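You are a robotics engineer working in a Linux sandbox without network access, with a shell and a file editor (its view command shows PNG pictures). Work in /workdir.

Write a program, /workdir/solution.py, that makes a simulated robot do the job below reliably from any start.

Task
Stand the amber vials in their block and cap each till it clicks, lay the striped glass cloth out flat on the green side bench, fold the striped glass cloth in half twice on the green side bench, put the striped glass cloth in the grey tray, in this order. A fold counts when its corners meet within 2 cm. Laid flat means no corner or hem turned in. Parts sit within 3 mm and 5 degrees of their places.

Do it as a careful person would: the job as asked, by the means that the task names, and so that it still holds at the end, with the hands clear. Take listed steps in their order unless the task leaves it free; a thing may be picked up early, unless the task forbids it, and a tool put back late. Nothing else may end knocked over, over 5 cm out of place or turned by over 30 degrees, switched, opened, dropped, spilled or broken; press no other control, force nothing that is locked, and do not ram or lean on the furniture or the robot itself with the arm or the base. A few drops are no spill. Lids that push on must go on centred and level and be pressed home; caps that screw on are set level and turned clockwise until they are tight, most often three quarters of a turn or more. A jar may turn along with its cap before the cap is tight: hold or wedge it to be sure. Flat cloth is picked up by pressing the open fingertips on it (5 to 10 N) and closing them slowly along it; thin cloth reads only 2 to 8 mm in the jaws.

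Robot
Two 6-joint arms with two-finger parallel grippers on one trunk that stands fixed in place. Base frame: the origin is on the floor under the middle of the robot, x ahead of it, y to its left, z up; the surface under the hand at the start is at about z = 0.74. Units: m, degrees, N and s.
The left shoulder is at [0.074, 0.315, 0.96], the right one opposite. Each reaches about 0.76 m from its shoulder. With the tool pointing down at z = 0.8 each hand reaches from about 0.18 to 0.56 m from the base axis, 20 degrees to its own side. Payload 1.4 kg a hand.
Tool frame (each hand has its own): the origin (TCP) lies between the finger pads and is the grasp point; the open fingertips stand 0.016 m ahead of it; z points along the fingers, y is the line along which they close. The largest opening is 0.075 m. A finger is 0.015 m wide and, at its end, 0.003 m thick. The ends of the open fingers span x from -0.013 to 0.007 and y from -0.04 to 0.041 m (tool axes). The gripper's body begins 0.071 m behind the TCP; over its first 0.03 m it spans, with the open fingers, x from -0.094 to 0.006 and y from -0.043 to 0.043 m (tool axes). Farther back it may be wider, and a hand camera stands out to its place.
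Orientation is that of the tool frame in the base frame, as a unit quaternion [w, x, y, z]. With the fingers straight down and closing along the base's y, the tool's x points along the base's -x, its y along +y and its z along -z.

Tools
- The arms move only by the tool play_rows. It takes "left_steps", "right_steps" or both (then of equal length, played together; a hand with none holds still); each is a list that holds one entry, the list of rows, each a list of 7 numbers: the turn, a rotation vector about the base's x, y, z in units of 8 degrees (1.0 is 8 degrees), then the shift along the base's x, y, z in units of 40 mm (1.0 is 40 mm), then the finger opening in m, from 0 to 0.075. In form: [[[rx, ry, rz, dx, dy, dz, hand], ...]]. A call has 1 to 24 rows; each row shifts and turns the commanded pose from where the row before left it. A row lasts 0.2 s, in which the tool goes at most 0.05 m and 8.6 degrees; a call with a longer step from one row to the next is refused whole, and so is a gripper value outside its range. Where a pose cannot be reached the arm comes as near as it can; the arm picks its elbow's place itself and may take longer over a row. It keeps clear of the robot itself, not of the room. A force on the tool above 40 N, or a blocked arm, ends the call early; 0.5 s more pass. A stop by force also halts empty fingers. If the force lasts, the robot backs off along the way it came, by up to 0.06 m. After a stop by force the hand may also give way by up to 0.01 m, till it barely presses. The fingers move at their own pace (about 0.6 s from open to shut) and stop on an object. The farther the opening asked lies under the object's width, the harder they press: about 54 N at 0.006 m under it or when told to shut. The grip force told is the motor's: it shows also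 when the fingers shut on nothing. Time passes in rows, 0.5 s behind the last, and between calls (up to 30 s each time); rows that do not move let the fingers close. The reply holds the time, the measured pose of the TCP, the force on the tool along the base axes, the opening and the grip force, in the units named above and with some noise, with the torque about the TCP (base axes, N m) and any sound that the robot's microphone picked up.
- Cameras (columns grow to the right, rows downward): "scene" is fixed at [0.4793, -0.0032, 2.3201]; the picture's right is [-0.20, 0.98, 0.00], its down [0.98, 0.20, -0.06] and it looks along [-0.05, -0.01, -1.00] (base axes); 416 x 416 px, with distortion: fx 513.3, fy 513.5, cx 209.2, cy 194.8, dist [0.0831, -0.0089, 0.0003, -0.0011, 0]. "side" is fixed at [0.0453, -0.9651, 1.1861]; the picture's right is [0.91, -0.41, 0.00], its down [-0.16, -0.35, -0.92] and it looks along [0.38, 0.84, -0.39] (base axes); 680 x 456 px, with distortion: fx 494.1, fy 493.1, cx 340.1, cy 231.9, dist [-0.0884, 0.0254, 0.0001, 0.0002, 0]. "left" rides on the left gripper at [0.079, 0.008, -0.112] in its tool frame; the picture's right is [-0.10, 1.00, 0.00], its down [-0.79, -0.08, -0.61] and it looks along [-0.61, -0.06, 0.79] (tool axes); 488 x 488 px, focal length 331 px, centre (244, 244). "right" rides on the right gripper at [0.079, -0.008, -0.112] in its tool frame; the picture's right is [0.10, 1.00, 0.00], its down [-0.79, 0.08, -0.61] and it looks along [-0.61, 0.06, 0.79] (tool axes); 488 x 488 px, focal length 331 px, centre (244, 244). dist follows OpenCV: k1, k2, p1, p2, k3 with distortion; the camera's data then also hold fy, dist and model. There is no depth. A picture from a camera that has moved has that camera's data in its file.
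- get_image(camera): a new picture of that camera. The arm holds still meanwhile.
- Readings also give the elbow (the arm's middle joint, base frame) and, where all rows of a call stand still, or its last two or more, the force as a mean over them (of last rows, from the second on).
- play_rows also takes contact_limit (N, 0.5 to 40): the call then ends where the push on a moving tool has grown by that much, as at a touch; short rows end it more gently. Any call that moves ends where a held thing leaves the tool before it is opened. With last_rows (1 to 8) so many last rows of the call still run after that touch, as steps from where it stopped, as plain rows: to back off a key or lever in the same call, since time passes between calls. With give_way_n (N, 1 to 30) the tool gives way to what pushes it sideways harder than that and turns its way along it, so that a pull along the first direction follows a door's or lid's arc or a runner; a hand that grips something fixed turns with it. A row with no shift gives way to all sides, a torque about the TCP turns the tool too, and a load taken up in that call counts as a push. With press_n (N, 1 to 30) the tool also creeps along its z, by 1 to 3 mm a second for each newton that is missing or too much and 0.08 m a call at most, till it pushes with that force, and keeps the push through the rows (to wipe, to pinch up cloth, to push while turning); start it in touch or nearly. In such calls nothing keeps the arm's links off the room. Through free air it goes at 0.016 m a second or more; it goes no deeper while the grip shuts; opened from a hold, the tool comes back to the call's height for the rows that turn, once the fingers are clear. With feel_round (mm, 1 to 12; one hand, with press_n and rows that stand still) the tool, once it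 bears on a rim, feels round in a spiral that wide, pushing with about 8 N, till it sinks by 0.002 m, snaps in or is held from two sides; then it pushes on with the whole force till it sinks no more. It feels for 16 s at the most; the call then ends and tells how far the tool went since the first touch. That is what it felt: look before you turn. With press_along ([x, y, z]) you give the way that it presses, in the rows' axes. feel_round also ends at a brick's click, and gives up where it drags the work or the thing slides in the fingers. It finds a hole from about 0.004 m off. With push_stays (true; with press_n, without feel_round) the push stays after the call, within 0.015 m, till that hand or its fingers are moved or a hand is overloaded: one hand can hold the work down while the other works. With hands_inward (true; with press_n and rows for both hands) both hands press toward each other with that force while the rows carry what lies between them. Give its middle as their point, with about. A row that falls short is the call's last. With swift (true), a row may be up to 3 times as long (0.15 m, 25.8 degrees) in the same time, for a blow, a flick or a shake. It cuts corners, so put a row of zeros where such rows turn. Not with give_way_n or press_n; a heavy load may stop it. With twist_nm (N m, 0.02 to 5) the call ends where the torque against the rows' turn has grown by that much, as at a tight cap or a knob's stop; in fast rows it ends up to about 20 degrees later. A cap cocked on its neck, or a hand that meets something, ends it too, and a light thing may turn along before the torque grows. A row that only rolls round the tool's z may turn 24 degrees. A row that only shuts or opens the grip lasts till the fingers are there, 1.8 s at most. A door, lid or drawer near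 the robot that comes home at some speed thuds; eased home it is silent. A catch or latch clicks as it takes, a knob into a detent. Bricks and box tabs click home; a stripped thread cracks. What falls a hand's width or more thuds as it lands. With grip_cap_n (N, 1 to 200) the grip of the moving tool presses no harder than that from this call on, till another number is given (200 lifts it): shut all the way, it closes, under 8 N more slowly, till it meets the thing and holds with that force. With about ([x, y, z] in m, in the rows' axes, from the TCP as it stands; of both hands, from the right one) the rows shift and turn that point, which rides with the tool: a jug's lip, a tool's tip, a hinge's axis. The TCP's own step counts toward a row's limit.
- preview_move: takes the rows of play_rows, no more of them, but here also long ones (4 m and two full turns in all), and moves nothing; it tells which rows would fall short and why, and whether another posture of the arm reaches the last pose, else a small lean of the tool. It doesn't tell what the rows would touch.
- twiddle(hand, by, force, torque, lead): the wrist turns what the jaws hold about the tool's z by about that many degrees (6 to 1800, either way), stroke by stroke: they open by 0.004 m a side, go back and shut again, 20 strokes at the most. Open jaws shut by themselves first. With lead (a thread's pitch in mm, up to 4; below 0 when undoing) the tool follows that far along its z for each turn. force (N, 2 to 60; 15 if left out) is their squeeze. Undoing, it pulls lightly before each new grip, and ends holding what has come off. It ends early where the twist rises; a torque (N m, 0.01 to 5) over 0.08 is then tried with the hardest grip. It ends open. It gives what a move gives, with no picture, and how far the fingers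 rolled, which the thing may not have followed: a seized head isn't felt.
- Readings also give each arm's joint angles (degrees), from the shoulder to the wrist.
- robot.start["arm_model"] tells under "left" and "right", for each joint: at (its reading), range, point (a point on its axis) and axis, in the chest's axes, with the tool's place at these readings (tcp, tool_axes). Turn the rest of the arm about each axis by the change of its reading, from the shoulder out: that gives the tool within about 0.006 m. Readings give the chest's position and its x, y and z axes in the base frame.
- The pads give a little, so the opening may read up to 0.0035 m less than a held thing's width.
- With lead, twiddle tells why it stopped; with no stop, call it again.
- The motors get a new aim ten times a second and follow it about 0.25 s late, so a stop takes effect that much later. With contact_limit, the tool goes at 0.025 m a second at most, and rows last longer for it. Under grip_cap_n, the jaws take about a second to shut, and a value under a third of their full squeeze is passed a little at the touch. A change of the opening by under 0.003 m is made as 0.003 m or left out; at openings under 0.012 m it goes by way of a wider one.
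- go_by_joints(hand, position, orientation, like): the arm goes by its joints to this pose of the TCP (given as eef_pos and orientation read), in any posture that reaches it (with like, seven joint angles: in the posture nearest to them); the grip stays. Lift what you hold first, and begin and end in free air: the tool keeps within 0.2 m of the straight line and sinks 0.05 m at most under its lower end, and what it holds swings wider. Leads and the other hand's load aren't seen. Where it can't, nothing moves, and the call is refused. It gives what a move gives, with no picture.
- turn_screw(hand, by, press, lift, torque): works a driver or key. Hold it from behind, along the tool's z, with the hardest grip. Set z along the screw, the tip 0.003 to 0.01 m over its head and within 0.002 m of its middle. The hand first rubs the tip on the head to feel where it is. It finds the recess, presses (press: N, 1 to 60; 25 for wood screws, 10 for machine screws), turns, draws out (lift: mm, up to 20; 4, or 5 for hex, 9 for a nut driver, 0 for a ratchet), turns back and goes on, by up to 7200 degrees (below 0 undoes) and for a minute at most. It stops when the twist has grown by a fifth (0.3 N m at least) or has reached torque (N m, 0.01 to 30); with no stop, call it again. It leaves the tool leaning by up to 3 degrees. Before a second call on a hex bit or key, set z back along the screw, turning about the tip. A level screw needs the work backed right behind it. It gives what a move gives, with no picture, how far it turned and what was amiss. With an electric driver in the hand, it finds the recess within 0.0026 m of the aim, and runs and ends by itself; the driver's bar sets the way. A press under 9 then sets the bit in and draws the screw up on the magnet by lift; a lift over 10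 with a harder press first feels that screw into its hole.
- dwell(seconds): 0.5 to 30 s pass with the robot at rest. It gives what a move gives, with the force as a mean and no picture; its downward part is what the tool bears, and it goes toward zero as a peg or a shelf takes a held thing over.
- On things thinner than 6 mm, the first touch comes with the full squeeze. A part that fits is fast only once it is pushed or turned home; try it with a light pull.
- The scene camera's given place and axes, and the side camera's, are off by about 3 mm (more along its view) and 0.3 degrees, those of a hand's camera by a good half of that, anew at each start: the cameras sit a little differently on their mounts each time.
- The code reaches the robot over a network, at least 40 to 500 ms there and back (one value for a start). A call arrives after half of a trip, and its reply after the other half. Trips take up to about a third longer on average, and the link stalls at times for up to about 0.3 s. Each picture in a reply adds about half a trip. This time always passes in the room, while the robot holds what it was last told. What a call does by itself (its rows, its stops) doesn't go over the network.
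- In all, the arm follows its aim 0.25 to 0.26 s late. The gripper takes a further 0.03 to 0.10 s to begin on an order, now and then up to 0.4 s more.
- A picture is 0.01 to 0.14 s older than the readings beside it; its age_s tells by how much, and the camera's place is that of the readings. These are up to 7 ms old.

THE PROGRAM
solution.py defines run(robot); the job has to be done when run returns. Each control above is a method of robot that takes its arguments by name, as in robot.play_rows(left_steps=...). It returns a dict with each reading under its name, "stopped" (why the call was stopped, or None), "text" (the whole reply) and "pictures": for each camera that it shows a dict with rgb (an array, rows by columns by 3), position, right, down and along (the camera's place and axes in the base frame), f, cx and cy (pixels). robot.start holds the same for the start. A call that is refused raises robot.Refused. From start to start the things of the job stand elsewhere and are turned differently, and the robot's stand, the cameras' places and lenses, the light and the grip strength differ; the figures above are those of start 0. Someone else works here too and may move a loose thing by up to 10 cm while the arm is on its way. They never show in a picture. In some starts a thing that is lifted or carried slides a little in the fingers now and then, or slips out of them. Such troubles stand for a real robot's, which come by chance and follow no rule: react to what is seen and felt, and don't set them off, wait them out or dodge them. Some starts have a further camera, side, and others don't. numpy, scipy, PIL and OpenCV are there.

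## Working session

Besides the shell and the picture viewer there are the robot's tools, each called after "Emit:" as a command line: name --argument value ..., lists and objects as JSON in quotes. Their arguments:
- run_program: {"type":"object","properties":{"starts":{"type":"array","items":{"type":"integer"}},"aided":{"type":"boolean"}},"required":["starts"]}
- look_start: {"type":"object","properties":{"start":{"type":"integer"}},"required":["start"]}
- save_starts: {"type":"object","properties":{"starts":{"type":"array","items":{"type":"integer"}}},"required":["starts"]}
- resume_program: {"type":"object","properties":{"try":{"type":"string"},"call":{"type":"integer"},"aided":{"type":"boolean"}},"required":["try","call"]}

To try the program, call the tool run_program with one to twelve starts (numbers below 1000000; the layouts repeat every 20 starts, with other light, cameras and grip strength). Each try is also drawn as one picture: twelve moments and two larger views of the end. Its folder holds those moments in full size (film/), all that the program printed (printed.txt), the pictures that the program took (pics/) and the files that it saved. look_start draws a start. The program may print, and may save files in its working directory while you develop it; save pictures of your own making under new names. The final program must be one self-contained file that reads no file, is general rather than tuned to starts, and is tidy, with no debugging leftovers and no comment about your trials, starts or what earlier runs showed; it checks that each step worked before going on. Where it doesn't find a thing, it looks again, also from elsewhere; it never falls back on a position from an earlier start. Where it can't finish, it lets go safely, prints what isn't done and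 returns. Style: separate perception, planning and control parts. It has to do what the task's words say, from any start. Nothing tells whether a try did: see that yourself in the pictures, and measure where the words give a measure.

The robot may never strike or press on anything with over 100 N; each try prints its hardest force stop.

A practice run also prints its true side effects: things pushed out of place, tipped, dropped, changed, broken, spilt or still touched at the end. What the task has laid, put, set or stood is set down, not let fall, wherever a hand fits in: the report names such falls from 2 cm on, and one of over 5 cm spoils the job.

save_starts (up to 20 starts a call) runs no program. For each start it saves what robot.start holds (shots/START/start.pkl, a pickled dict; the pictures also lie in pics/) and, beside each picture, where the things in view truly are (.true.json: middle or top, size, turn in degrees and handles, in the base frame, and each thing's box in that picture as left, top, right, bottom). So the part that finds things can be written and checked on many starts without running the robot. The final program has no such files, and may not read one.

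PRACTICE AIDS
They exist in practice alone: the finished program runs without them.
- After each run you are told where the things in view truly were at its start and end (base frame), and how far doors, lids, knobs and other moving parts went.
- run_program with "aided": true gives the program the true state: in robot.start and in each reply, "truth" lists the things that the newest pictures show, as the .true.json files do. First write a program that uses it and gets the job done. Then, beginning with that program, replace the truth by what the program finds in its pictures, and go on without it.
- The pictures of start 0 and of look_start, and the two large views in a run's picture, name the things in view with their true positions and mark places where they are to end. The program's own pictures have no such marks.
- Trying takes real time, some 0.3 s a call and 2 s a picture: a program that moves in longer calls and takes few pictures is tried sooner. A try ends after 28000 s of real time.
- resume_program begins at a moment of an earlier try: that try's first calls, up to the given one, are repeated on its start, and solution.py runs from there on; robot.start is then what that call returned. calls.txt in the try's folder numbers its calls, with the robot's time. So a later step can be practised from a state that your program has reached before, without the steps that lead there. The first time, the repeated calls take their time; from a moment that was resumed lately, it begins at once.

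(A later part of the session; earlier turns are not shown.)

```bash
cd /workdir && cat src/a_geom.py src/b_cam.py
```

```text
import re

import cv2
import numpy as np
from scipy import ndimage
from scipy.optimize import least_squares, linear_sum_assignment
from scipy.spatial.transform import Rotation

# =====================================================================================================
# Geometry and kinematics
# =====================================================================================================

HANDS = ("left", "right")
BENCH_Z = 0.74
OPEN = 0.075
UP = np.array([0.0, 0.0, 1.0])
DOWN = np.diag([-1.0, 1.0, -1.0])


def vec(*values):
    return np.array(values, float)


def unit(v):
    v = np.asarray(v, float)
    return v / max(np.linalg.norm(v), 1e-12)


def norm(v):
    return float(np.linalg.norm(v))


def at_height(p, z):
    return vec(p[0], p[1], z)


def rot(v):
    return cv2.Rodrigues(np.asarray(v, float))[0]


def rotvec(R):
    return Rotation.from_matrix(R).as_rotvec()


def wrap(degrees):
    return (degrees + 180.0) % 360.0 - 180.0


def bearing(v):
    return float(np.degrees(np.arctan2(v[1], v[0])))


def direction(degrees):
    return vec(np.cos(np.radians(degrees)), np.sin(np.radians(degrees)), 0.0)


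def tool_axes(heading, tilt=0.0, roll=0.0):
    """Fingers down, swung by tilt toward the heading (where the hand camera looks), rolled about the heading."""
    h, t, r = np.radians([heading, tilt, roll])
    return rot([0, 0, h]) @ rot([r, 0, 0]) @ rot([0, -t, 0]) @ DOWN


class Kinematics:
    """One arm's joint chain, from the arm model that the robot reports."""

    def __init__(self, model, chest):
        used = [0, 1, 3, 4, 5, 6]
        points = np.array(model["point"], float)[used] + chest
        axes = np.array([unit(model["axis"][i]) for i in used])
        tcp, R = np.array(model["tcp"], float) + chest, np.array(model["tool_axes"], float).T
        for j, angle in enumerate(np.radians(np.array(model["at"])[used])):
            back = rot(-angle * axes[j])
            points[j + 1:] = points[j] + (points[j + 1:] - points[j]) @ back.T
            axes[j + 1:] = axes[j + 1:] @ back.T
            tcp, R = points[j] + back @ (tcp - points[j]), back @ R
        self.points, self.axes, self.tcp, self.R = points, np.round(axes), tcp, np.round(R)
        self.limits = np.radians(np.array(model["range"], float)[used])
        self.base = points[0, :2]
        self.wrist = vec(points[5, 0], points[0, 1], points[5, 2])
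        self.wrist_in_tool = self.R.T @ (self.wrist - tcp)

    def chain(self, q):
        """Joint points, joint axes, TCP and tool axes at joint angles q (radians)."""
        R, shift = np.eye(3), np.zeros(3)
        points, axes = np.empty((6, 3)), np.empty((6, 3))
        for j in range(6):
            points[j], axes[j] = R @ self.points[j] + shift, R @ self.axes[j]
            R = R @ rot(q[j] * self.axes[j])
            shift = points[j] - R @ self.points[j]
        return points, axes, R @ self.tcp + shift, R @ self.R

    def forward(self, q):
        return self.chain(q)[2:]

    def solve(self, p, R, offsets=0.0):
        """Joint angles for a tool pose, and how far (degrees) the tightest joint stays inside its range."""
        P = self.points
        wrist = p + R @ self.wrist_in_tool
        out = wrist[:2] - self.base
        swing = np.arctan2(out[1], out[0])
        local = rot([0, 0, -swing]) @ R
        pitch = np.arctan2(local[0, 2], local[2, 2]) % (2 * np.pi)
        yaw = np.arccos(np.clip(local[1, 2] * self.R[1, 2], -1, 1))
        rest = (rot([0, pitch, 0]) @ rot(yaw * self.axes[4])).T @ local @ self.R.T
        roll = np.arctan2(rest[0, 2], rest[0, 0])
        last = self.wrist[2] - P[3, 2]
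        r = np.hypot(*out) - (P[1, 0] - P[0, 0]) - last * np.sin(pitch)
        z = wrist[2] - P[1, 2] - last * np.cos(pitch)
        upper, fore = P[2, 2] - P[1, 2], np.hypot(*(P[3] - P[2])[[0, 2]])
        cosine = (r * r + z * z - upper ** 2 - fore ** 2) / (2 * upper * fore)
        bend = np.arccos(np.clip(cosine, -1, 1))
        shoulder = np.arctan2(r, z) - np.arctan2(fore * np.sin(bend), upper + fore * np.cos(bend))
        elbow = bend - np.arctan2(*(P[3] - P[2])[[0, 2]])
        q = vec(swing * self.axes[0, 2], shoulder, elbow, pitch - shoulder - elbow, yaw, roll)
        read = q - offsets
        margin = min((read - self.limits[:, 0]).min(), (self.limits[:, 1] - read).min(), (bend - 0.2) / 2)
        return q, float(np.degrees(margin)) - 100 * max(cosine - 1, 0)

    def radial(self, p):
        return bearing(np.asarray(p)[:2] - self.base)

    def distance(self, p):
        return norm(np.asarray(p)[:2] - self.base)


class ArmModel(Kinematics):
    """Kinematics with what calibration finds: joint offsets, sag, the camera's seat and the error at mid-reach."""

    USUAL = np.r_[np.radians([0, -0.3, 0.8, 0, 0, 0, 0.45, 0.15]), np.zeros(9)]
    SPREAD = np.r_[np.radians([0.6, 0.5, 0.8, 2.0, 2.0, 2.0, 0.25, 0.15]), 0.0018, 0.0018, 0.0025, [0.003] * 3,
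                   [0.002] * 3]

    def __init__(self, start, hand):
        super().__init__(start["arm_model"][hand], np.array(start["chest position"], float))
        picture, model = start["pictures"][hand], start["arm_model"][hand]
        tool = Rotation.from_matrix(np.array(model["tool_axes"], float).T).as_matrix()
        camera = Rotation.from_matrix(np.column_stack([picture[k] for k in ("right", "down", "along")])).as_matrix()
        self.seat = tool.T @ (np.array(picture["position"]) - start[hand + "_eef_pos"]), tool.T @ camera
        self.errors = self.USUAL.copy()
        self.middle = vec(self.base[0] + 0.39, self.base[1], 0.8)
        self.middle_joints, self.shifts = self.solve(self.middle, DOWN)[0], {}

    def shift(self):
        """The offset of the whole arm with which its error at mid-reach is the calibrated one."""
        key, q = self.errors[:8].tobytes(), self.middle_joints
        if key not in self.shifts:
            self.shifts = {key: self.middle - self.forward(q + self.deviation(q))[0]}
        return self.shifts[key] + self.errors[14:]

    def deviation(self, q):
        e = self.errors
        return e[:6] + vec(0, e[6] * (np.sin(q[1]) - 0.6), 0, e[7] * np.tanh(4 * np.sin(q[1:4].sum())), 0, 0)

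    def pose(self, q):
        """The tool's true pose at the joint readings q."""
        p, R = self.forward(q + self.deviation(q))
        return p + self.shift(), R

    def joints(self, p, R):
        """The joint readings at which the tool truly has this pose."""
        q = self.solve(p - self.shift(), R)[0]
        return q - self.deviation(q - self.deviation(q))

    def margin(self, p, R):
        return self.solve(p - self.shift(), R, self.errors[:6])[1]

    def true_seat(self):
        return self.seat[0] + self.seat[1] @ self.errors[8:11], self.seat[1] @ rot(self.errors[11:14])

    def camera(self, p, R):
        position, axes = self.true_seat()
        return p + R @ position, R @ axes


FINGERTIPS = np.array([[0.004, -0.0395, 0.0139], [0.004, 0.0395, 0.0139]])


def gripper_slabs(opening):
    """The fingers and the gripper's body as convex pieces of eight corners each, in the tool's axes."""
    fin = [(0.016, -0.007, 0.003), (-0.004, -0.024, 0.009), (-0.026, -0.05, 0.017), (-0.045, -0.094, 0.028),
           (-0.058, -0.094, 0.028)]
    slabs = [[(x, side * (opening / 2 + y), z) for z, far, thick in pair for x in (0.007, far) for y in (0, thick)]
             for pair in zip(fin, fin[1:]) for side in (-1, 1)]
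    for zs, half in (((-0.056, -0.068), opening / 2 + 0.028), ((-0.068, -0.085), 0.048)):
        slabs.append([(x, y, z) for z in zs for x in (0.007, -0.094) for y in (-half, half)])
    return np.array(slabs)


# =====================================================================================================
# Perception: cameras, colours and edges
# =====================================================================================================

class View:
    """A picture with its camera's lens and pose (axes: right, down, along as columns)."""

    range = 3.0

    def __init__(self, picture):
        self.rgb = np.asarray(picture["rgb"])
        self.position = np.array(picture["position"], float)
        axes = np.column_stack([picture["right"], picture["down"], picture["along"]])
        self.axes = Rotation.from_matrix(axes).as_matrix()
        self.focal = vec(picture["f"], picture.get("fy", picture["f"]))
        self.centre = vec(picture["cx"], picture["cy"]) - 0.5
        self.dist = np.array(picture.get("dist", np.zeros(5)), float)
        self.clear = np.ones(self.rgb.shape[:2], np.float32)
        self.measure_colours()

    def measure_colours(self):
        """Logarithms of brightness and of colour ratios, the latter freed of the camera's cast by the bench's colour."""
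        logs = np.log(cv2.GaussianBlur(self.rgb.astype(np.float32), (0, 0), 0.6) + 8.0)
        self.light = logs.mean(axis=2)
        self.green = logs[..., 1] - 0.5 * (logs[..., 0] + logs[..., 2])
        self.bench_green = float(np.clip(np.percentile(self.green[self.clear > 0], 90), 0.17, 0.26))
        bench = (self.green > 0.75 * self.bench_green) & (self.green < 0.3) & (self.clear > 0)
        warm = logs[..., 0] - logs[..., 2]
        self.bench_light = float(np.median(self.light[bench] if bench.sum() > 500 else self.light))
        warm -= np.median(warm[bench]) + 0.07 if bench.sum() > 500 else 0.0
        self.red, self.amber = warm / 2 - self.green, warm / 2 + self.green

    def hide(self, points, border):
        """Marks the picture of a convex thing as telling nothing."""
        shape = np.zeros(self.clear.shape, np.uint8)
        cv2.fillConvexPoly(shape, cv2.convexHull(np.round(self.project(points)).astype(np.int32)), 1)
        self.clear[cv2.dilate(shape, np.ones((2 * border + 1,) * 2, np.uint8)) > 0] = 0

    def project(self, points, pose=None):
        position, axes = pose or (self.position, self.axes)
        local = (np.asarray(points, float) - position) @ axes
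        xy = local[..., :2] / np.maximum(local[..., 2:], 1e-3)
        return self.distort(xy) * self.focal + self.centre

    def distort(self, xy):
        if not self.dist.any():
            return xy
        k1, k2, p1, p2, k3 = self.dist
        x, y = xy[..., 0], xy[..., 1]
        r2 = np.minimum(x * x + y * y, 2.0)
        gain = 1 + r2 * (k1 + r2 * (k2 + r2 * k3))
        return np.stack([x * gain + 2 * p1 * x * y + p2 * (r2 + 2 * x * x),
                         y * gain + 2 * p2 * x * y + p1 * (r2 + 2 * y * y)], axis=-1)

    def rays(self, pixels):
        seen = (np.asarray(pixels, float) - self.centre) / self.focal
        xy = seen
        for _ in range(6):
            xy = xy + seen - self.distort(xy)
        return np.concatenate([xy, np.ones_like(xy[..., :1])], axis=-1) @ self.axes.T

    def on_plane(self, pixels, z):
        rays = self.rays(pixels)
        return self.position + rays * (z - self.position[2]) / np.minimum(rays[..., 2:], -1e-3)


class HandView(View):
    """A hand camera's picture. Its pose follows the arm's calibration; the gripper is masked out."""

    range = 0.8

    def __init__(self, picture, model, opening, border=7):
        super().__init__(picture)
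        self.model, self.opening, self.play = model, opening, np.zeros(6)
        tool = self.axes @ model.seat[1].T
        self.joints = model.solve(self.position - tool @ model.seat[0], tool)[0]
        for slab in gripper_slabs(opening):
            cv2.fillConvexPoly(self.clear, cv2.convexHull(self.project(slab, model.true_seat()).astype(np.int32)), 0)
        self.clear[380:] = 0
        self.clear = cv2.erode(self.clear, np.ones((2 * border + 1,) * 2, np.uint8))
        self.measure_colours()
        self.refresh()

    def refresh(self):
        self.tool = self.model.pose(self.joints + self.play)
        self.position, self.axes = self.model.camera(*self.tool)
        return self


def sample(image, pixels, outside=0.0):
    pixels = np.asarray(pixels, float)
    return ndimage.map_coordinates(image, [pixels[..., 1], pixels[..., 0]], order=1, cval=outside)


def greenness(view, pixels):
    """1 on the bare bench, 0 on things that are not green, nan where the picture does not tell."""
    level = np.clip(sample(view.green, pixels) / view.bench_green, 0.0, 1.0)
    return np.where(sample(view.clear, pixels) > 0.99, level, np.nan)


class Plan:
    """A square grid over the bench, for seeing pictures from above."""

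    def __init__(self, low, high, cell):
        self.low, self.cell = np.asarray(low, float)[:2], cell
        self.xy = np.stack(np.meshgrid(*(np.arange(low[i], high[i], cell) for i in (0, 1)), indexing="ij"), axis=-1)

    def pixels(self, view, z):
        return view.project(np.dstack([self.xy, np.full(self.xy.shape[:2], z)]))

    def point(self, index, z=BENCH_Z):
        return at_height(self.low + np.asarray(index, float) * self.cell, z)

    def index(self, points):
        return (np.asarray(points, float)[..., :2] - self.low) / self.cell


def trace_edges(view, image, points, normals, reach, tangents=None):
    """Searches across a projected outline for where the image rises outward, or a list of images changes either way.

    Gives those pixels, the directions of the search and which of them were found."""
    start = view.project(points)
    along = view.project(points + 1e-4 * (np.cross(UP, normals) if tangents is None else tangents)) - start
    across = along[:, ::-1] * (1, -1) / np.maximum(np.linalg.norm(along, axis=1, keepdims=True), 1e-9)
    across *= np.sign(np.sum((view.project(points + 1e-4 * normals) - start) * across, axis=1))[:, None]
    steps = np.arange(-reach - 1.0, reach + 1.01, 0.5)
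    pixels = start[:, None] + steps[None, :, None] * across[:, None]
    values = np.array([sample(layer, pixels) for layer in (image if isinstance(image, list) else [image])])
    rise = values[..., 4:] - values[..., :-4]
    rise = np.linalg.norm(rise, axis=0) if isinstance(image, list) else rise[0]
    best = rise.argmax(axis=1)
    inner = np.clip(best, 1, rise.shape[1] - 2)
    a, b, c = (rise[np.arange(len(points)), inner + k] for k in (-1, 0, 1))
    offset = steps[2:-2][inner] + 0.25 * np.clip((a - c) / np.minimum(a - 2 * b + c, -1e-6), -1, 1)
    found = (b > 0.06) & (best == inner) & (sample(view.clear, pixels).min(axis=1) > 0.99)
    return start + offset[:, None] * across, across, found


def largest(mask):
    labels, count = ndimage.label(mask)
    return labels == np.argmax(np.bincount(labels.ravel())[1:]) + 1 if count else mask


def peaks(score, least, apart, most):
    """Indices of the highest local maxima."""
    found = np.argwhere((score >= least) & (score == ndimage.maximum_filter(score, 2 * apart + 1)))
    return found[np.argsort(-score[tuple(found.T)])[:most]]


def find_fingertips(views):
    """Pixels of the two open fingertips, which stand dark at the same place in all these pictures of one hand."""
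    light = np.percentile([v.light for v in views], 75, axis=0).astype(np.float32)
    tips = []
    for u, v in np.round(views[0].project(FINGERTIPS, views[0].model.seat)).astype(int):
        patch = cv2.resize(light[v - 28:v + 32, u - 30:u + 30], None, fx=4, fy=4, interpolation=cv2.INTER_CUBIC)
        labels = ndimage.label(patch < (np.percentile(patch, 3) + np.median(patch[:60])) / 2)[0]
        rows, columns = np.nonzero(labels == np.argmax(np.bincount(labels[-1], minlength=2)[1:]) + 1)
        if len(rows) < 500 or rows.min() == 0:
            return None
        end = rows < rows.min() + 32
        tips.append((vec(columns[end].mean(), rows[end].mean()) + 0.5) / 4 - 0.5 + (u - 30, v - 28))
    return np.array(tips)
```

```bash
cd /workdir && cat src/b_survey.py src/b_things.py src/b_ucloth.py
```

```text
# =====================================================================================================
# Perception: the bench, the block and the tray, and the arms' calibration on them
# =====================================================================================================

BENCH_DEPTH = 0.60
BLOCK_SIZE, BLOCK_TOP, HOLE_PITCH, HOLE_RADIUS = (0.0525, 0.1724), BENCH_Z + 0.022, 0.0418, 0.0128
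TRAY_SIZE, TRAY_FOOT, TRAY_TOP = (0.320, 0.250), (0.3127, 0.2447), BENCH_Z + 0.030
WHOLE_BENCH = Plan((0.05, -1.0), (1.0, 1.1), 0.004)


def circle(radius, count=32):
    normals = np.array([direction(a) for a in np.arange(count) * 360.0 / count])
    return radius * normals, normals


def rectangle(size, z, step, trim):
    """Points along the sides of a rectangle, short of its corners, with their outward normals."""
    points, normals = [], []
    for angle in (0, 90, 180, 270):
        out, half = direction(angle), size[1 - angle // 90 % 2] / 2 - trim
        for along in np.linspace(-half, half, int(2 * half / step) + 2):
            points.append(out * size[angle // 90 % 2] / 2 + direction(angle + 90) * along + z * UP)
            normals.append(out)
    return np.array(points), np.array(normals)


class Landmark:
    """A thing of known outline that lies on the bench at pose (x, y, yaw in radians)."""

    def __init__(self, parts, spread):
        """Each part: points, normals, whether it is a hole, and its side (1 or -1: seen only from outside or inside)."""
        self.points, self.normals = (np.vstack([part[i] for part in parts]) for i in (0, 1))
        self.holes, self.sides = (np.concatenate([np.full(len(part[0]), part[i]) for part in parts]) for i in (2, 3))
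        self.pose, self.expected, self.spread = None, None, vec(*spread)

    def put(self, pose):
        self.pose, self.expected = vec(*pose), vec(*pose)

    def placed(self, points, pose=None):
        x, y, yaw = self.pose if pose is None else pose
        return np.asarray(points, float) @ rot([0, 0, yaw]).T + (x, y, 0.0)

    def covers(self, points, size, margin):
        local = (np.asarray(points, float)[..., :2] - self.pose[:2]) @ rot([0, 0, self.pose[2]])[:2, :2]
        return np.all(np.abs(local) < np.array(size) / 2 + margin, axis=-1)

    def outline(self, view):
        """Numbers, points and normals of the part of the outline that faces this camera."""
        points, normals = self.placed(self.points), self.normals @ rot([0, 0, self.pose[2]]).T
        offsets = points - view.position
        near = (offsets @ view.axes[:, 2] > 0.05) & (np.linalg.norm(offsets, axis=1) < view.range)
        shown = np.nonzero(near & (self.sides * np.sum(offsets * normals, axis=1) <= 0))[0]
        return shown, points[shown], normals[shown]

    def sight(self, view, reach):
        shown, points, normals = self.outline(view)
        pixels, across, found = trace_edges(view, view.green, points, normals, reach)
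        holes = self.holes[shown]
        pixels[holes], _, found[holes] = trace_edges(view, [view.light], points[holes], normals[holes], reach)
        return self.points[shown[found]], pixels[found], across[found]

    def misfit(self, view, sighting, pose=None):
        points, pixels, across = sighting
        return np.sum((view.project(self.placed(points, pose)) - pixels) * across, axis=1)

    def agreement(self, view):
        """What share of the outline in view lies on an edge."""
        shown = np.sum(sample(view.clear, view.project(self.outline(view)[1])) > 0.99)
        return np.sum(np.abs(self.misfit(view, self.sight(view, 2))) < 1.2) / max(shown, 30)

    def follow(self, view, reaches=(6, 3, 2)):
        """Fits the pose to this one picture. Tells how well they then agree."""
        for reach in reaches:
            sighting, before = self.sight(view, reach), self.pose
            self.pose = least_squares(lambda pose: np.r_[self.misfit(view, sighting, pose), (pose - before) / 0.01],
                                      before, loss="soft_l1", f_scale=0.5, x_scale=0.001).x
        return self.agreement(view)


def make_bench():
    along = np.arange(-1.1, 1.1, 0.02)[:, None] * vec(0, 1, 0) + BENCH_Z * UP
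    return Landmark([(along + vec(x, 0, 0), np.tile(vec(way, 0, 0), (len(along), 1)), False, 0)
                     for x, way in ((0.0, 1), (BENCH_DEPTH, -1))], (0.015, 0.001, 0.0005))


def hole_centres():
    return np.array([vec(0, (i - 1.5) * HOLE_PITCH, BLOCK_TOP) for i in range(4)])


def make_block():
    rim, normals = circle(HOLE_RADIUS, 16)
    return Landmark([(*rectangle(BLOCK_SIZE, BLOCK_TOP, 0.006, 0.004), False, 0)]
                    + [(rim + centre, normals, True, 0) for centre in hole_centres()], (0.012, 0.012, 0.1))


def make_tray():
    return Landmark([(*rectangle(TRAY_SIZE, TRAY_TOP, 0.012, 0.025), False, -1),
                     (*rectangle(TRAY_FOOT, BENCH_Z, 0.012, 0.025), False, 1)], (0.012, 0.012, 0.1))


def find_bench_edge(view):
    """x of the bench's near edge: the place where a strip as deep as the bench is greenest."""
    profile = np.nansum(greenness(view, WHOLE_BENCH.pixels(view, BENCH_Z)) > 0.5, axis=1).astype(float)
    depth = int(round(BENCH_DEPTH / WHOLE_BENCH.cell))
    strips = np.convolve(np.minimum(profile, 60), np.ones(depth), "valid")
    return WHOLE_BENCH.point((np.argmax(strips) - 0.5, 0))[0] if strips.max() > 40 * depth else None


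def find_bench_ends(views, near):
    """The lowest and the highest y at which the pictures show the bench."""
    plan = Plan((near + 0.05, -1.2), (near + BENCH_DEPTH - 0.05, 1.3), 0.01)
    bare = np.any([greenness(view, plan.pixels(view, BENCH_Z)) > 0.6 for view in views], axis=0)
    return plan.xy[0, np.nonzero(largest(ndimage.binary_opening(bare, iterations=3)).any(axis=0))[0][[0, -1]], 1]


def find_box(view, size, z, yaws):
    """Best match, as (score, pose), for a rectangle of this size that is not green and has bare bench round it."""
    plan, pixels = WHOLE_BENCH, WHOLE_BENCH.pixels(view, z)
    level = greenness(view, pixels)
    lit = np.clip((sample(view.light, pixels) - view.bench_light + 1.0) / 0.5, 0, 1)
    bare = np.nan_to_num(np.clip(2 * level - 0.9, -0.5, 0.5)).astype(np.float32)
    solid = np.where(bare < 0, -bare * lit * (sample(view.red, pixels) < 0.3), -bare).astype(np.float32)
    reach = int(0.7 * np.hypot(*size) / plan.cell)
    offsets = np.stack(np.mgrid[-reach:reach + 1, -reach:reach + 1], axis=-1) * plan.cell
    best = (0.0, None)
    for yaw in np.radians(yaws):
        beyond = (np.abs(offsets @ rot([0, 0, yaw])[:2, :2]) - np.array(size) / 2).max(axis=-1)
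        inside, ring = beyond < 0, (beyond > 0.002) & (beyond < 0.14 * max(size))
        score = sum(cv2.filter2D(image, -1, (kernel / kernel.sum()).astype(np.float32), borderType=cv2.BORDER_CONSTANT)
                    for image, kernel in ((solid, inside), (bare, ring)))
        peak = np.unravel_index(score.argmax(), score.shape)
        if score[peak] > best[0]:
            best = (float(score[peak]), vec(*plan.point(peak)[:2], yaw))
    return best


class Survey:
    """The landmarks, and the arms' errors with which the hand cameras see them at the same places from everywhere."""

    PLAY = np.radians(0.12)

    def __init__(self, models):
        self.models, self.views, self.tips, self.ends = models, [], {}, None
        self.bench, self.block, self.tray = make_bench(), make_block(), make_tray()

    def landmarks(self):
        return [mark for mark in (self.bench, self.block, self.tray) if mark.pose is not None]

    def views_of(self, hand):
        return [view for view in self.views if view.model is self.models[hand]]

    def align_wrist(self, hand):
        """A first guess: the wrist offsets with which the landmarks' outlines part green from not green."""
        model = self.models[hand]
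        grid = np.radians(np.stack(np.meshgrid(*[np.linspace(-6, 6, 11)] * 3), axis=-1).reshape(-1, 3))
        score = -np.sum(grid ** 2, axis=1) * 500
        for view in self.views_of(hand):
            level = np.where(view.clear > 0, np.clip(view.green / view.bench_green, 0, 1) - 0.5, 0)
            level = np.pad(cv2.GaussianBlur(level.astype(np.float32), (0, 0), 4), 1)
            cameras = []
            for joint in (3, 4, 5):
                model.errors[joint] += 0.01
                cameras.append(model.camera(*model.pose(view.joints)))
                model.errors[joint] -= 0.01
            for mark in self.landmarks():
                shown, points, normals = mark.outline(view)
                for way in (-1, 1):
                    probes = (points + way * 0.008 * normals)[~mark.holes[shown]]
                    base = view.project(probes)
                    slopes = np.array([view.project(probes, camera) - base for camera in cameras]) / 0.01
                    index = np.clip(base + np.tensordot(grid, slopes, 1) + 1.5, 0, len(level) - 1).astype(int)
                    score += way * level[index[..., 1], index[..., 0]].sum(axis=1)
        model.errors[3:6] += grid[score.argmax()]

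    def adjust(self, reaches):
        """Least squares over the arms' errors, the landmarks' poses and each picture's play in the joints."""
        marks = self.landmarks()
        unknowns = [self.models[h].errors for h in HANDS] + [m.pose for m in marks] + [v.play for v in self.views]
        spread = np.concatenate([ArmModel.SPREAD] * 2 + [m.spread for m in marks] + [[self.PLAY] * 6] * len(self.views))
        prior = np.concatenate([ArmModel.USUAL] * 2 + [m.expected for m in marks] + [np.zeros(6 * len(self.views))])
        places = np.split(np.arange(len(prior)), np.cumsum([len(u) for u in unknowns])[:-1])

        def add(misfit, involved, sigma, scale):
            errors, slopes = misfit(), []
            for k in involved:
                for j in range(len(unknowns[k])):
                    unknowns[k][j] += 1e-6
                    slopes.append((misfit() - errors) / 1e-6)
                    unknowns[k][j] -= 1e-6
            columns, slopes = np.concatenate([places[k] for k in involved]), np.array(slopes)
            weighted = slopes / (1 + (errors / scale) ** 2) / sigma ** 2
            normal[np.ix_(columns, columns)] += weighted @ slopes.T
            pull[columns] -= weighted @ errors

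        def misfits(view, seen):
            return np.concatenate([mark.misfit(view, sighting) for mark, sighting in zip(marks, seen)])

        for reach in reaches:
            sightings = [[mark.sight(view.refresh(), reach) for mark in marks] for view in self.views]
            for _ in range(2):
                normal, pull = np.diag(spread ** -2), (prior - np.concatenate(unknowns)) / spread ** 2
                for arm, hand in enumerate(HANDS):
                    model, views = self.models[hand], self.views_of(hand)
                    if self.tips.get(hand) is not None:
                        add(lambda: np.ravel(views[0].project(FINGERTIPS, model.true_seat()) - self.tips[hand]),
                            [arm], 0.6, 20.0)
                    for view in views:
                        number = self.views.index(view)
                        add(lambda: misfits(view.refresh(), sightings[number]),
                            [arm, *range(2, 2 + len(marks)), 2 + len(marks) + number], 1.2, reach / 4)
                step = np.linalg.solve(normal, pull)
                for unknown, columns in zip(unknowns, places):
                    unknown += step[columns]
        for view in self.views:
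            view.refresh()


# =====================================================================================================
# Perception: vials and caps
# =====================================================================================================

class Round:
    """A kind of round part. Its pose is the middle of its foot and the direction of its axis."""

    def fit(self, view, foot, axis=UP, frame=np.eye(3), spread=(0.02, 0.02, 0.0003, 0.001), reaches=(7, 4, 2), above=-1.0):
        """Fits shifts along the frame's axes and a lean about its y to the outline above a height.

        Gives foot, axis and the share of that outline which lies on an edge."""
        image, spread, x = self.edge_image(view), vec(*spread, 0.5), np.zeros(5)

        def moved(points, x):
            return foot + frame @ x[:3] + points @ rot(x[3] * frame[:, 1]).T

        def misfit(x):
            return np.sum((view.project(moved(points, x)) - pixels) * across, axis=1)[found] + x[4]

        for reach in reaches:
            turn = rot(x[3] * frame[:, 1])
            outline = self.outline((view.position - moved(0.5 * self.height * axis, x)) @ turn, axis)
            points, normals, tangents = outline[:, outline[0] @ axis > above]
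            pixels, across, found = trace_edges(view, image, moved(points, x), normals @ turn.T, reach, tangents @ turn.T)
            for _ in range(4):
                errors = misfit(x)
                slopes = np.array([misfit(x + 1e-6 * step) - errors for step in np.eye(5)]) / 1e-6
                weighted = slopes / (1 + (errors / (0.25 * reach)) ** 2)
                x = x - np.linalg.solve(weighted @ slopes.T + np.diag(spread ** -2), weighted @ errors + x / spread ** 2)
        shown = max(np.sum(sample(view.clear, pixels[:, None] + across[:, None] * [[-3], [3]]).min(axis=1) > 0.99), 0.45 * len(points))
        return moved(np.zeros(3), x), rot(x[3] * frame[:, 1]) @ axis, np.sum(np.abs(misfit(x)) < 1.0) / shown

    def find(self, view, plan):
        """Feet of all such parts that stand on the bench within the plan."""
        feet, found = np.dstack([plan.xy, np.full(plan.xy.shape[:2], BENCH_Z)]), []
        toward = (view.position - feet) * (1, 1, 0)
        toward /= np.linalg.norm(toward, axis=-1, keepdims=True)
        score = self.likeness(view, feet, toward, np.cross(UP, toward))
        score[np.linalg.norm(feet - view.position, axis=-1) > view.range] = 0
        for index in peaks(score, 0.4, int(0.012 / plan.cell), 10):
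            foot, _, share = self.fit(view, feet[tuple(index)], reaches=(5, 3, 2))
            around = greenness(view, view.project(foot + circle(self.radius + 0.012, 16)[0]))
            if share > 0.65 and np.sum(around > 0.5) >= 4 and all(norm(foot - other) > 0.02 for other in found):
                found.append(foot)
        return found

    def hull(self, foot, axis=UP):
        ring = circle(self.radius, 12)[0] @ rot(np.cross(UP, axis) * np.arccos(np.clip(axis[2], -1, 1)) / max(np.hypot(*axis[:2]), 1e-9)).T
        return np.vstack([foot + ring, foot + ring + self.height * axis])

    def outline(self, eye, axis):
        """Points, normals and tangents of the silhouette seen from the eye."""
        first = unit(np.cross(axis, eye))
        spokes = circle(1.0)[1] @ np.array([first, np.cross(axis, first), axis])
        tangents = np.cross(axis, spokes)
        normals = np.cross(tangents, eye) * np.sign(eye @ axis)
        ring = self.rings[np.argmax(np.column_stack([np.sum(normals * spokes, 1), normals @ axis]) @ self.rings.T, axis=1)]
        sides = [(way * self.radius * first + z * axis, way * first, axis)
                 for way in (-1, 1) for z in np.arange(0.004, self.rings[1, 1] - 0.002, 0.0045)]
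        return np.concatenate([[ring[:, :1] * spokes + ring[:, 1:] * axis, spokes, tangents], np.swapaxes(sides, 0, 1)], axis=1)


class Vial(Round):
    name, radius, height = "vial", 0.0123, 0.052
    rings = np.array([(0.0121, 0.0), (0.0123, 0.040), (0.0103, 0.052)])

    def edge_image(self, view):
        return 0.15 * np.minimum(view.light, view.bench_light) - np.minimum(view.red, 0.3)

    def likeness(self, view, feet, toward, side):
        amber = np.clip(np.minimum(view.red + 0.05, view.amber - 0.15) / 0.12, 0, 1) * view.clear
        amber *= view.light < view.bench_light - 0.15

        def mean(places):
            return np.mean([sample(amber, view.project(feet + a * toward + b * side + z * UP)) for a, b, z in places], 0)

        inside = mean([(0.006, 0, 0.004), (-0.007, 0, 0.051)] + [(0, b, z) for b in (-0.007, 0.007) for z in (0.015, 0.03, 0.045)])
        return inside - 0.7 * mean([(0.02, 0, 0), (-0.017, 0, 0.052), (0, 0.018, 0.035), (0, -0.018, 0.035)])


class Cap(Round):
    name, radius, height = "cap", 0.014, 0.013
    rings = np.array([(0.014, 0.0), (0.014, 0.0122), (0.0133, 0.013)])

    def edge_image(self, view):
        return [0.2 * view.light, 1.5 * view.green, 0.7 * view.red]

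    def likeness(self, view, feet, toward, side):
        def ring(image, radius):
            return np.array([sample(image, view.project(feet + self.height * UP + p)) for p in circle(radius, 8)[0]])

        white = (view.light > view.bench_light - 0.1) & (np.abs(view.green) < 0.08) & (view.red < 0.15) & (view.clear > 0)
        step = np.clip((ring(view.light, 0.010) - ring(view.light, 0.019)) / 0.25, -1, 1)
        return (ring(white.astype(np.float32), 0.010) * step).mean(axis=0)


VIAL, CAP = Vial(), Cap()


class Part:
    def __init__(self, kind, foot, seen_from):
        self.kind, self.foot, self.seen_from = kind, foot, seen_from


class Parts:
    """The vials and caps that stand loose on the bench, kept up to date from the hand cameras' pictures."""

    def __init__(self, survey):
        self.survey, self.items = survey, []

    def of(self, kind):
        return [part for part in self.items if part.kind is kind]

    def search(self, view, kind):
        near, y = self.survey.bench.pose[0], self.survey.block.pose[1]
        feet = kind.find(view, Plan((near, y - 0.5), (near + BENCH_DEPTH, y + 0.5), 0.003))
        return [foot for foot in feet if not self.survey.block.covers(foot, BLOCK_SIZE, 0.008)]

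    def notice(self, view):
        """Takes in a picture. Gives the parts that it shows."""
        seen = []
        for part in list(self.items):
            if np.all(greenness(view, view.project(part.foot + circle(0.004, 4)[0] + 0.8 * part.kind.height * UP)) > 0.6):
                if norm(part.foot - view.position) < view.range:
                    self.items.remove(part)
        for kind in (VIAL, CAP):
            for foot in self.search(view, kind):
                distance = norm(foot - view.position)
                known = [part for part in self.of(kind) if norm(part.foot - foot) < 0.02]
                seen.append(known[0] if known else Part(kind, foot, distance))
                if not known:
                    self.items.append(seen[-1])
                elif distance < max(seen[-1].seen_from, 0.3):
                    seen[-1].foot, seen[-1].seen_from = foot, distance
        return seen

    def posts(self, but=None):
        return [(*part.foot[:2], part.kind.radius, BENCH_Z + part.kind.height) for part in self.items if part is not but]


# =====================================================================================================
# Perception: the cloth
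# =====================================================================================================

def heap_posts(views, survey):
    """The crumpled cloth as posts: the largest patch where no picture shows the bare bench or a landmark."""
    near, y = survey.bench.pose[0], survey.block.pose[1]
    plan = Plan((near + 0.01, y - 0.7), (near + BENCH_DEPTH - 0.01, y + 0.1), 0.008)
    levels = np.array([greenness(view, plan.pixels(view, BENCH_Z + 0.004)) for view in views])
    mask = np.any(levels < 0.4, axis=0) & ~np.any(levels > 0.6, axis=0)
    mask &= ~survey.block.covers(plan.xy, BLOCK_SIZE, 0.015) & ~survey.tray.covers(plan.xy, TRAY_SIZE, 0.02)
    depth = ndimage.distance_transform_edt(largest(ndimage.binary_opening(mask, iterations=2))) * plan.cell
    return [(*plan.xy[i, j], 0.004, BENCH_Z + min(1.2 * depth[i, j], 0.07)) for i, j in np.argwhere(depth > 0)
            if depth[i, j] < 0.02 or i % 2 == j % 2 == 0]
```

```bash
cd /workdir && cat src/c_plan.py src/d_ctrl.py; cat dev/x_log.py dev/mk.sh dev/e7.py
```

```text
# =====================================================================================================
# Planning: paths, views and grips
# =====================================================================================================

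def line(model, start, end, count):
    """Poses from start to end: straight where the arm can, else by way of its joints."""
    (p0, R0), (p1, R1) = start, end
    turn, parts = rotvec(R1 @ R0.T), np.arange(1, count + 1) / count
    poses = [(p0 + (p1 - p0) * s, rot(turn * s) @ R0) for s in parts]
    if min(model.margin(p, R) for p, R in poses) < min(model.margin(p0, R0), model.margin(p1, R1), 1.5) - 0.2:
        q0, q1 = model.joints(p0, R0), model.joints(p1, R1)
        poses = [model.pose(q0 + (q1 - q0) * s) for s in parts]
    return poses


def plan_rows(models, poses, jaws, stations, speed, turn_speed=38.0):
    """One (position, axes, opening) per row and hand, from the present poses through the stations."""
    hands = [h for h in HANDS if any(h in station for station in stations)]
    tracks, jaws = {h: [] for h in hands}, dict(jaws)
    for station in stations:
        goals = {h: (np.asarray(station[h][0], float), station[h][1]) if h in station else poses[h] for h in hands}
        jaws.update({h: station[h][2] for h in station if len(station[h]) > 2})
        count = 1
        while True:
            lines = {h: line(models[h], poses[h], goals[h], count) for h in hands}
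            excess = max(max(norm(b[0] - a[0]) / speed, np.degrees(norm(rotvec(b[1] @ a[1].T))) / turn_speed)
                         for h in hands for a, b in zip([poses[h]] + lines[h], lines[h])) / 0.2
            if excess <= 1.0 or count > 200:
                break
            count = max(count + 1, int(np.ceil(count * excess)))
        for h in hands:
            tracks[h] += [(p, R, jaws[h]) for p, R in lines[h]]
        poses = goals
    return tracks


def lookout(model, outward, heading):
    """A high pose near the arm's base, turned this many degrees to the arm's own side."""
    side = np.sign(model.base[1])
    return at_height(model.base, 1.0) + 0.22 * direction(side * outward), tool_axes(side * heading, 5)


def gaze(model, target, distance, turn=0.0, tilt=0.0, row=120):
    """A pose from which the hand camera sees the target clear of the fingers, as near to the wishes as the arm gets."""
    sight = model.seat[1] @ unit([0, (row - 244) / 331, 1])
    options = [(abs(t - tilt) + 0.3 * abs(a - turn), t, a) for t in range(-20, 61, 4) for a in turn + np.arange(-90, 91, 15)]
    for _, t, a in sorted(options):
        R = tool_axes(model.radial(target) + a, t)
        p = target - R @ (distance * sight + model.seat[0])
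        if p[2] > BENCH_Z + 0.10 and model.margin(p, R) > 3 and model.distance(p) > 0.17:
            return p, R
    return None


def hand_cloud(model, opening):
    """Points on the fingers, the gripper's body, the wrist and the camera, in the tool's axes."""
    corners = gripper_slabs(opening).reshape(-1, 2, 2, 2, 3)
    steps = [np.array([(1 - s, s) for s in np.linspace(0, 1, n)]) for n in (4, 5, 2)]
    points = np.einsum("ai,bj,ck,nijkx->nabcx", *steps, corners).reshape(-1, 3)
    wrist = [circle(0.036, 10)[0] + (0, 0, z) for z in (-0.1, -0.13, -0.16)]
    camera = model.seat[0] + np.array(np.meshgrid(*[(-0.013, 0.013)] * 3)).reshape(3, -1).T
    rod = np.linspace(model.seat[0], (0.02, 0, model.seat[0][2]), 5) + (0, 0, 0.008)
    return np.vstack([points, *wrist, camera, rod])


class Room:
    """What a hand must keep clear of: posts (x, y, radius, top) on the bench, and the wall behind it."""

    def __init__(self, posts, survey):
        self.posts, self.wall = np.array(posts, float).reshape(-1, 4), survey.bench.pose[0] + BENCH_DEPTH
        self.on_bench = lambda spot: survey.ends[0] + 0.06 < spot[1] < survey.ends[1] - 0.06

    def clearance(self, points):
        beside = np.linalg.norm(points[:, None, :2] - self.posts[:, :2], axis=2) - self.posts[:, 2]
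        return min(np.maximum(beside, 2 * (points[:, 2:] - self.posts[:, 3])).min(initial=1.0), self.wall - points[:, 0].max())


class Grip:
    """How an upright part is held: the tool's tilt, and the part's foot in the tool's axes."""

    def __init__(self, kind, tilt):
        sine, cosine = np.sin(np.radians(tilt)), np.cos(np.radians(tilt))
        point = vec(-0.002, 0, 0.007) if kind is VIAL else vec(0.0005, 0, 0.0105)
        height = 0.035 if kind is VIAL else 0.002 + 0.0055 * cosine + 0.0065 * abs(sine)
        self.kind, self.tilt, self.foot = kind, tilt, point + height * vec(sine, 0, cosine)
        self.wide, self.loose = 2 * kind.radius + 0.016, 2 * kind.radius + 0.007

    def pose(self, foot, heading):
        R = tool_axes(heading, self.tilt)
        return foot - R @ self.foot, R

    def placed(self, tool):
        """Foot and axis of the part when the tool has this pose."""
        return tool[0] + tool[1] @ self.foot, tool[1] @ tool_axes(0, self.tilt)[2]

    def see(self, view):
        """Measures how the part sits in the fingers. Tells whether it was made out."""
        (p, R), (foot, axis), kind = view.tool, self.placed(view.tool), self.kind
        best = kind.fit(view, foot, axis, R, (0.002, 0.0005, 0.001, 0.04))
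        if best[2] < 0.75:
            pivot = p + R @ vec(0, 0, 0.009)
            tries = [(pivot + turn @ (foot - pivot) + R @ shift, turn @ axis)
                     for turn in (rot(lean * R[:, 1]) for lean in (0, -0.2, 0.2, -0.4, 0.4))
                     for shift in ((0, 0, 0), (0, 0, 0.005), (0, 0, 0.01), (-0.005, 0, 0), (0.005, 0, 0))]
            best = max([best] + [kind.fit(view, *start, R, (0.003, 0.0005, 0.003, 0.1)) for start in tries], key=lambda fit: fit[2])
        note("  held", (R.T @ (best[0] - p) - self.foot) * 1e3, "lean %.1f" % np.degrees(np.cross(axis, best[1]) @ R[:, 1]), "%.2f" % best[2])
        if best[2] > 0.55:
            axis = R.T @ best[1]
            self.foot, self.tilt = R.T @ (best[0] - p), float(np.degrees(np.arctan2(-axis[0], -axis[2])))
        view.hide(kind.hull(*self.placed(view.tool)), 3)
        return best[2] > 0.55

    def best_heading(self, model, foot, opening, room, across=None):
        """(cost, heading) of the best way to hold the hand at a part that stands here, if given across the block."""
        cloud, best = hand_cloud(model, opening), (np.inf, None)
        wish, most, space = (model.radial(foot), 130, 0.012) if across is None else (across, 40, 0.006)
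        for turn in sorted(range(-most, most + 1, 10), key=abs):
            p, R = self.pose(foot, wish + turn)
            cost = 0.01 * abs(turn)
            margin = min(model.margin(p + z * UP, R) for z in (0.0, 0.085))
            if cost < best[0] and margin > 1.5:
                points = p + cloud @ R.T
                gap = min(room.clearance(points), points[cloud[:, 2] < -0.05, 2].min() - BENCH_Z - 0.004)
                best = min(best, (cost + max(6 - margin, 0) / 3 + (3 * max(1 - gap / space, 0)) ** 2, wish + turn))
        return best


def plan_pick(model, kind, source, room, target, across):
    """(cost, grip, heading) for taking a part so that it can also be put on the target, if there is one."""
    best = (np.inf, None, None)
    for tilt in (5, 0, 10, 15, -5, 20, -10, 25, 30, -15, 35, -20, 40, 45, 50):
        grip, cost = Grip(kind, tilt), abs(tilt - 3) / 15
        if cost < best[0]:
            take, heading = grip.best_heading(model, source, grip.wide, room)
            if target is not None and cost + take < best[0]:
                cost += grip.best_heading(model, target, grip.loose, room, across)[0]
            if cost + take < best[0]:
                best = (cost + take, grip, heading)
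    return best


def free_spot(model, grip, room):
    """(foot, heading) for setting a held part down within easy reach and apart from everything."""
    spots = [at_height(model.base, BENCH_Z) + r * direction(a) for r in np.arange(0.26, 0.5, 0.03) for a in range(-50, 51, 8)]
    spots = [(max(0.06 - room.clearance(spot[None] - UP), 0) * 100 + abs(model.distance(spot) - 0.36) * 10, tuple(spot))
             for spot in spots if spot[0] > room.wall - BENCH_DEPTH + 0.05 and room.on_bench(spot)]
    options = [(cost + best[0], spot, best[1]) for cost, spot in sorted(spots)[:12]
               for best in [grip.best_heading(model, vec(*spot), grip.wide, room)] if best[1] is not None]
    return (vec(*min(options)[1]), min(options)[2]) if options else None


# =====================================================================================================
# Control
# =====================================================================================================

ROW_SHIFT, ROW_TURN, ROW_TIME, ROWS_PER_CALL = 0.04, 8.0, 0.2, 24
JOINT_STIFFNESS = vec(80, 80, 80, 10, 10, 10)


class Trouble(Exception):
    """A step that did not work."""


class Friction:
    """How far an arm's joints trail their command: by an offset, and by a lag against the way each last moved."""

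    def __init__(self):
        self.state = np.column_stack([np.zeros(6), np.radians([0.18, 0.8, 0.55, 0.4, 0.35, 0.3])])
        self.doubt = np.tile(np.diag(np.radians([0.3, 0.1]) ** 2), (6, 1, 1))
        self.side = np.zeros(6)

    def commands(self, at, command, path):
        """Joint commands with which joints that stand at these angles follow the path."""
        commands = []
        for wanted in path:
            moving = np.abs(wanted - at) > np.radians(0.06)
            self.side, at = np.where(moving, np.sign(wanted - at), self.side), np.where(moving, wanted, at)
            command = np.where(moving, wanted + self.state[:, 0] + self.side * self.state[:, 1], command)
            commands.append(command)
        return commands

    def blur(self, degrees):
        self.doubt[:, 0, 0] += np.radians(degrees) ** 2

    def learn(self, trail):
        for j in np.nonzero(self.side)[0]:
            slope = vec(1, self.side[j])
            gain = self.doubt[j] @ slope / (slope @ self.doubt[j] @ slope + np.radians(0.18) ** 2)
            self.state[j] += gain * (trail[j] - slope @ self.state[j])
            self.doubt[j] += np.diag(np.radians([0.04, 0.01]) ** 2) - np.outer(gain, slope @ self.doubt[j])


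class Arms:
    """Moves the two hands. All poses are true ones; the arm models turn them into the robot's own."""

    def __init__(self, robot):
        self.robot, self.reading, self.heard = robot, robot.start, ""
        self.model = {h: ArmModel(robot.start, h) for h in HANDS}
        self.friction = {h: Friction() for h in HANDS}
        self.told = {h: self.read(h) for h in HANDS}
        self.goal = {h: self.pose(h) for h in HANDS}
        self.jaws = {h: OPEN for h in HANDS}

    def read(self, hand):
        w, x, y, z = self.reading[hand + "_orientation"]
        return np.array(self.reading[hand + "_eef_pos"], float), Rotation.from_quat([x, y, z, w]).as_matrix()

    def joints(self, hand):
        return self.model[hand].solve(*self.read(hand))[0]

    def pose(self, hand):
        return self.model[hand].pose(self.joints(hand))

    def opening(self, hand):
        return float(self.reading[hand + "_opening"])

    def force(self, hand):
        return np.array(self.reading.get(hand + "_mean force", self.reading[hand + "_force"]), float)

    def picture(self, camera, **options):
        picture = self.robot.get_image(camera=camera)["pictures"][camera]
        return HandView(picture, self.model[camera], self.opening(camera), **options) if camera in HANDS else View(picture)

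    def send(self, tracks, **options):
        """Plays one commanded (position, axes, opening) per row and hand. Tells why it stopped, if it did."""
        rows, paths = {h: [] for h in tracks}, {h: [self.told[h]] for h in tracks}
        for row in zip(*tracks.values()):
            steps = {h: (rotvec(R @ paths[h][-1][1].T), p - paths[h][-1][0]) for h, (p, R, _) in zip(tracks, row)}
            parts = int(max(max(np.degrees(norm(turn)) / 8.5, norm(shift) / 0.049) for turn, shift in steps.values())) + 1
            for (hand, (turn, shift)), (_, _, jaws) in list(zip(steps.items(), row)) * parts:
                values = *np.degrees(turn) / parts / ROW_TURN, *shift / parts / ROW_SHIFT, np.clip(jaws, 0, OPEN)
                rows[hand].append([float(v) for v in values])
                paths[hand].append((paths[hand][-1][0] + shift / parts, rot(turn / parts) @ paths[hand][-1][1]))
        count, self.heard = len(next(iter(rows.values()))), ""
        size = int(np.ceil(count / np.ceil(count / ROWS_PER_CALL)))
        for first in range(0, count, size):
            self.reading = self.robot.play_rows(**{h + "_steps": [rows[h][first:first + size]] for h in rows}, **options)
            self.heard += self.reading["text"]
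            for hand in rows:
                self.jaws[hand] = rows[hand][first:first + size][-1][6]
                self.told[hand] = self.last_command(hand, paths[hand][first:first + size + 1])
            if self.reading["stopped"]:
                self.goal.update({h: self.pose(h) for h in rows})
                return self.reading["stopped"]
        return None

    def last_command(self, hand, path):
        """Where a call has left the commanded pose."""
        stopped = self.reading["stopped"]
        if not stopped and not any(key.startswith(hand + " hand") for key in self.reading):
            return path[-1]
        self.friction[hand].blur(0.5)
        if stopped and "on the row's line" in stopped:
            row = int(re.search(r"row (\d+)", stopped).group(1))
            (p0, R0), (p1, R1) = path[row - 1], path[row]
            part = (self.read(hand)[0] - p0) @ (p1 - p0) / max((p1 - p0) @ (p1 - p0), 1e-10)
            return p0 + (p1 - p0) * part, rot(rotvec(R1 @ R0.T) * np.clip(part, 0, 1)) @ R0
        return self.read(hand)

    def follow(self, tracks, **options):
        """Leads the hands along true (position, axes, opening) rows, allowing for the joints' friction."""
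        commanded = {}
        for hand, track in tracks.items():
            model, path = self.model[hand], [self.model[hand].joints(p, R) for p, R, _ in track]
            commands = self.friction[hand].commands(self.joints(hand), model.solve(*self.told[hand])[0], path)
            commanded[hand] = [(*model.forward(q), row[2]) for q, row in zip(commands, track)]
            self.friction[hand].blur(0.1 * min(norm(path[-1] - self.joints(hand)), 1.0))
            self.goal[hand] = track[-1][:2]
        return self.send(commanded, **options)

    def through(self, stations, speed=0.2, **options):
        """Moves through stations, each {hand: (position, axes[, opening])}; the hands arrive together."""
        return self.follow(plan_rows(self.model, self.goal, self.jaws, stations, speed), **options)

    def move(self, hand, p, R=None, jaws=None, **options):
        R = self.goal[hand][1] if R is None else R
        return self.through([{hand: (p, R, self.jaws[hand] if jaws is None else jaws)}], **options)

    def shift(self, hand, by, **options):
        return self.move(hand, self.goal[hand][0] + by, **options)

    def hold(self, jaws, rows=1, **options):
        """Keeps the commands and sets the {hand: opening}."""
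        return self.send({h: [(*self.told[h], jaws[h])] * rows for h in jaws}, **options)

    def settle(self, *hands, within=0.001, tries=2):
        """Brings hands that are in free air closer to their goals."""
        for attempt in range(tries + 1):
            tracks = {}
            for hand in hands:
                self.friction[hand].learn(self.model[hand].solve(*self.told[hand])[0] - self.joints(hand))
                (p, R), (goal, axes) = self.pose(hand), self.goal[hand]
                if norm(p - goal) > within or norm(rotvec(R @ axes.T)) > 12 * within:
                    tracks[hand] = [(goal, axes, self.jaws[hand])]
            if not tracks or attempt == tries or self.follow(tracks):
                return

    def lead(self, hand, force):
        """By how much the joints' commands must lead the joints for this force at the TCP."""
        points, axes, tcp, _ = self.model[hand].chain(self.joints(hand))
        return np.cross(axes, tcp - points) @ force / JOINT_STIFFNESS

    def push(self, hand, force, rows=4):
        """Adds this force to what the hand exerts."""
        model, lead = self.model[hand], self.lead(hand, force)
        told = model.solve(*self.told[hand])[0]
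        return self.send({hand: [(*model.forward(told + lead * min(k / rows, 1)), self.jaws[hand]) for k in range(1, rows + 2)]})

    def feel_down(self, hand, newtons):
        """Presses what is held down and feels round until it sinks."""
        if not self.hold({hand: self.jaws[hand]}, rows=2, press_n=newtons, press_along=[0, 0, -1], feel_round=5):
            self.told[hand] = self.model[hand].forward(self.joints(hand) + self.lead(hand, -self.force(hand)))
            self.friction[hand].blur(1.0)
            self.push(hand, self.force(hand))
        self.goal[hand] = self.pose(hand)

    def relax(self, hand):
        """Takes the pose that the hand has got to as its goal, so that it no longer presses."""
        model, joints, state = self.model[hand], self.joints(hand), self.friction[hand].state
        trail = np.clip(model.solve(*self.told[hand])[0] - joints - state[:, 0], -state[:, 1] / 2, state[:, 1] / 2)
        self.send({hand: [(*model.forward(joints + state[:, 0] + trail), self.jaws[hand])]})
        self.goal[hand] = self.pose(hand)


import pickle, time, json
np.set_printoptions(precision=4, suppress=True, linewidth=160)
_LOG=open('note.txt','w')
def note(*a):
    print(*a,file=_LOG); _LOG.flush()
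class Log:
    def __init__(s,robot):
        s.r=robot; s.Refused=robot.Refused; s.start=robot.start; s.log=[('start',{},s.slim(robot.start))]; s.n=0; s.truth=robot.start.get('truth'); s.t0=time.time()
    def slim(s,r):
        r=dict(r); r['pictures']={c:{k:v for k,v in p.items() if k!='rgb'} for c,p in r.get('pictures',{}).items()}; return r
    def __getattr__(s,n):
        def f(**k):
            t=time.time()
            r=getattr(s.r,n)(**k); r['real']=time.time()-t; s.log.append((n,k,s.slim(r))); s.n+=1
            if r.get('truth'): s.truth=r['truth']
            ex={a:b for a,b in r.items() if not (a.startswith(('left_','right_','chest','stopped in')) or 'allow a turn' in a or a in('text','t','truth','pictures','real','taken')) and b is not None}
            if ex: note('   #%d t=%s %s'%(s.n,r.get('t'),n),ex)
            return r
        return f
    def save(s):
        pickle.dump(s.log,open('log.pkl','wb')); note('real time',time.time()-s.t0)
    def thing(s,name): return [t for t in s.truth if name in t['name']]
_DBG=[]; _R=[]
def dbg(view,things,name,mark=None):
    im=view.rgb[:,:,::-1].copy(); im[view.clear==0]=im[view.clear==0]*0.7+(40,0,0); k=2
    im=cv2.resize(im,None,fx=k,fy=k,interpolation=cv2.INTER_CUBIC); px=[]
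    for K,f,a in things: px+=list(view.project(f+K.outline(view.position-f-0.5*K.height*a,a)[0]))
    if mark is not None: px+=list(view.project(mark.outline(view)[1]))
    for q in px: cv2.circle(im,tuple(int(round(v)) for v in np.clip((q+0.5)*k-0.5,-99,1999)),1,(0,255,255),-1)
    cv2.imwrite('d%03d_%s.png'%(_R[0].n,name),im[60:620,200:760])
def truth_near(p):
    t=[t for t in (_R[0].truth or []) if 'centre' in t]
    if not t: return ''
    t=sorted(t,key=lambda t:norm(np.array(t['centre'])-p))[:2]
    return [(a['name'][:7],np.round((np.array(a['centre'])-p)*1e3).astype(int).tolist()[:2],a.get('foot_top_z'),a.get('tilt')) for a in t if norm((np.array(a['centre'])-p)[:2])<0.02]
def run(robot):
    R=Log(robot); _R.append(R)
    try: go(R)
    except Exception:
        import traceback; note(traceback.format_exc()); print(traceback.format_exc()[-300:])
    finally: R.save()
#!/bin/bash
# mk.sh exp [rundir]: builds solution.py for an experiment
cd /workdir
cat src/a_geom.py src/b_cam.py src/b_survey.py src/b_things.py $(ls src/b_u*.py src/[c-e]_*.py 2>/dev/null) dev/x_log.py > solution.py
if [ -n "$2" ]; then python3 - "$2" >> solution.py <<'PY'
import pickle,sys
s=pickle.load(open(sys.argv[1]+'/log.pkl','rb'))[0][2]
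print('START0=',repr(pickle.dumps(s)))
PY
fi
cat dev/$1.py >> solution.py
python3 -m py_compile solution.py
def go(R):
    W=Workplace(R); W.calibrate(); V=VialWork(W)
    V.run()
    V.travel(*W.lookouts()['left'])
```

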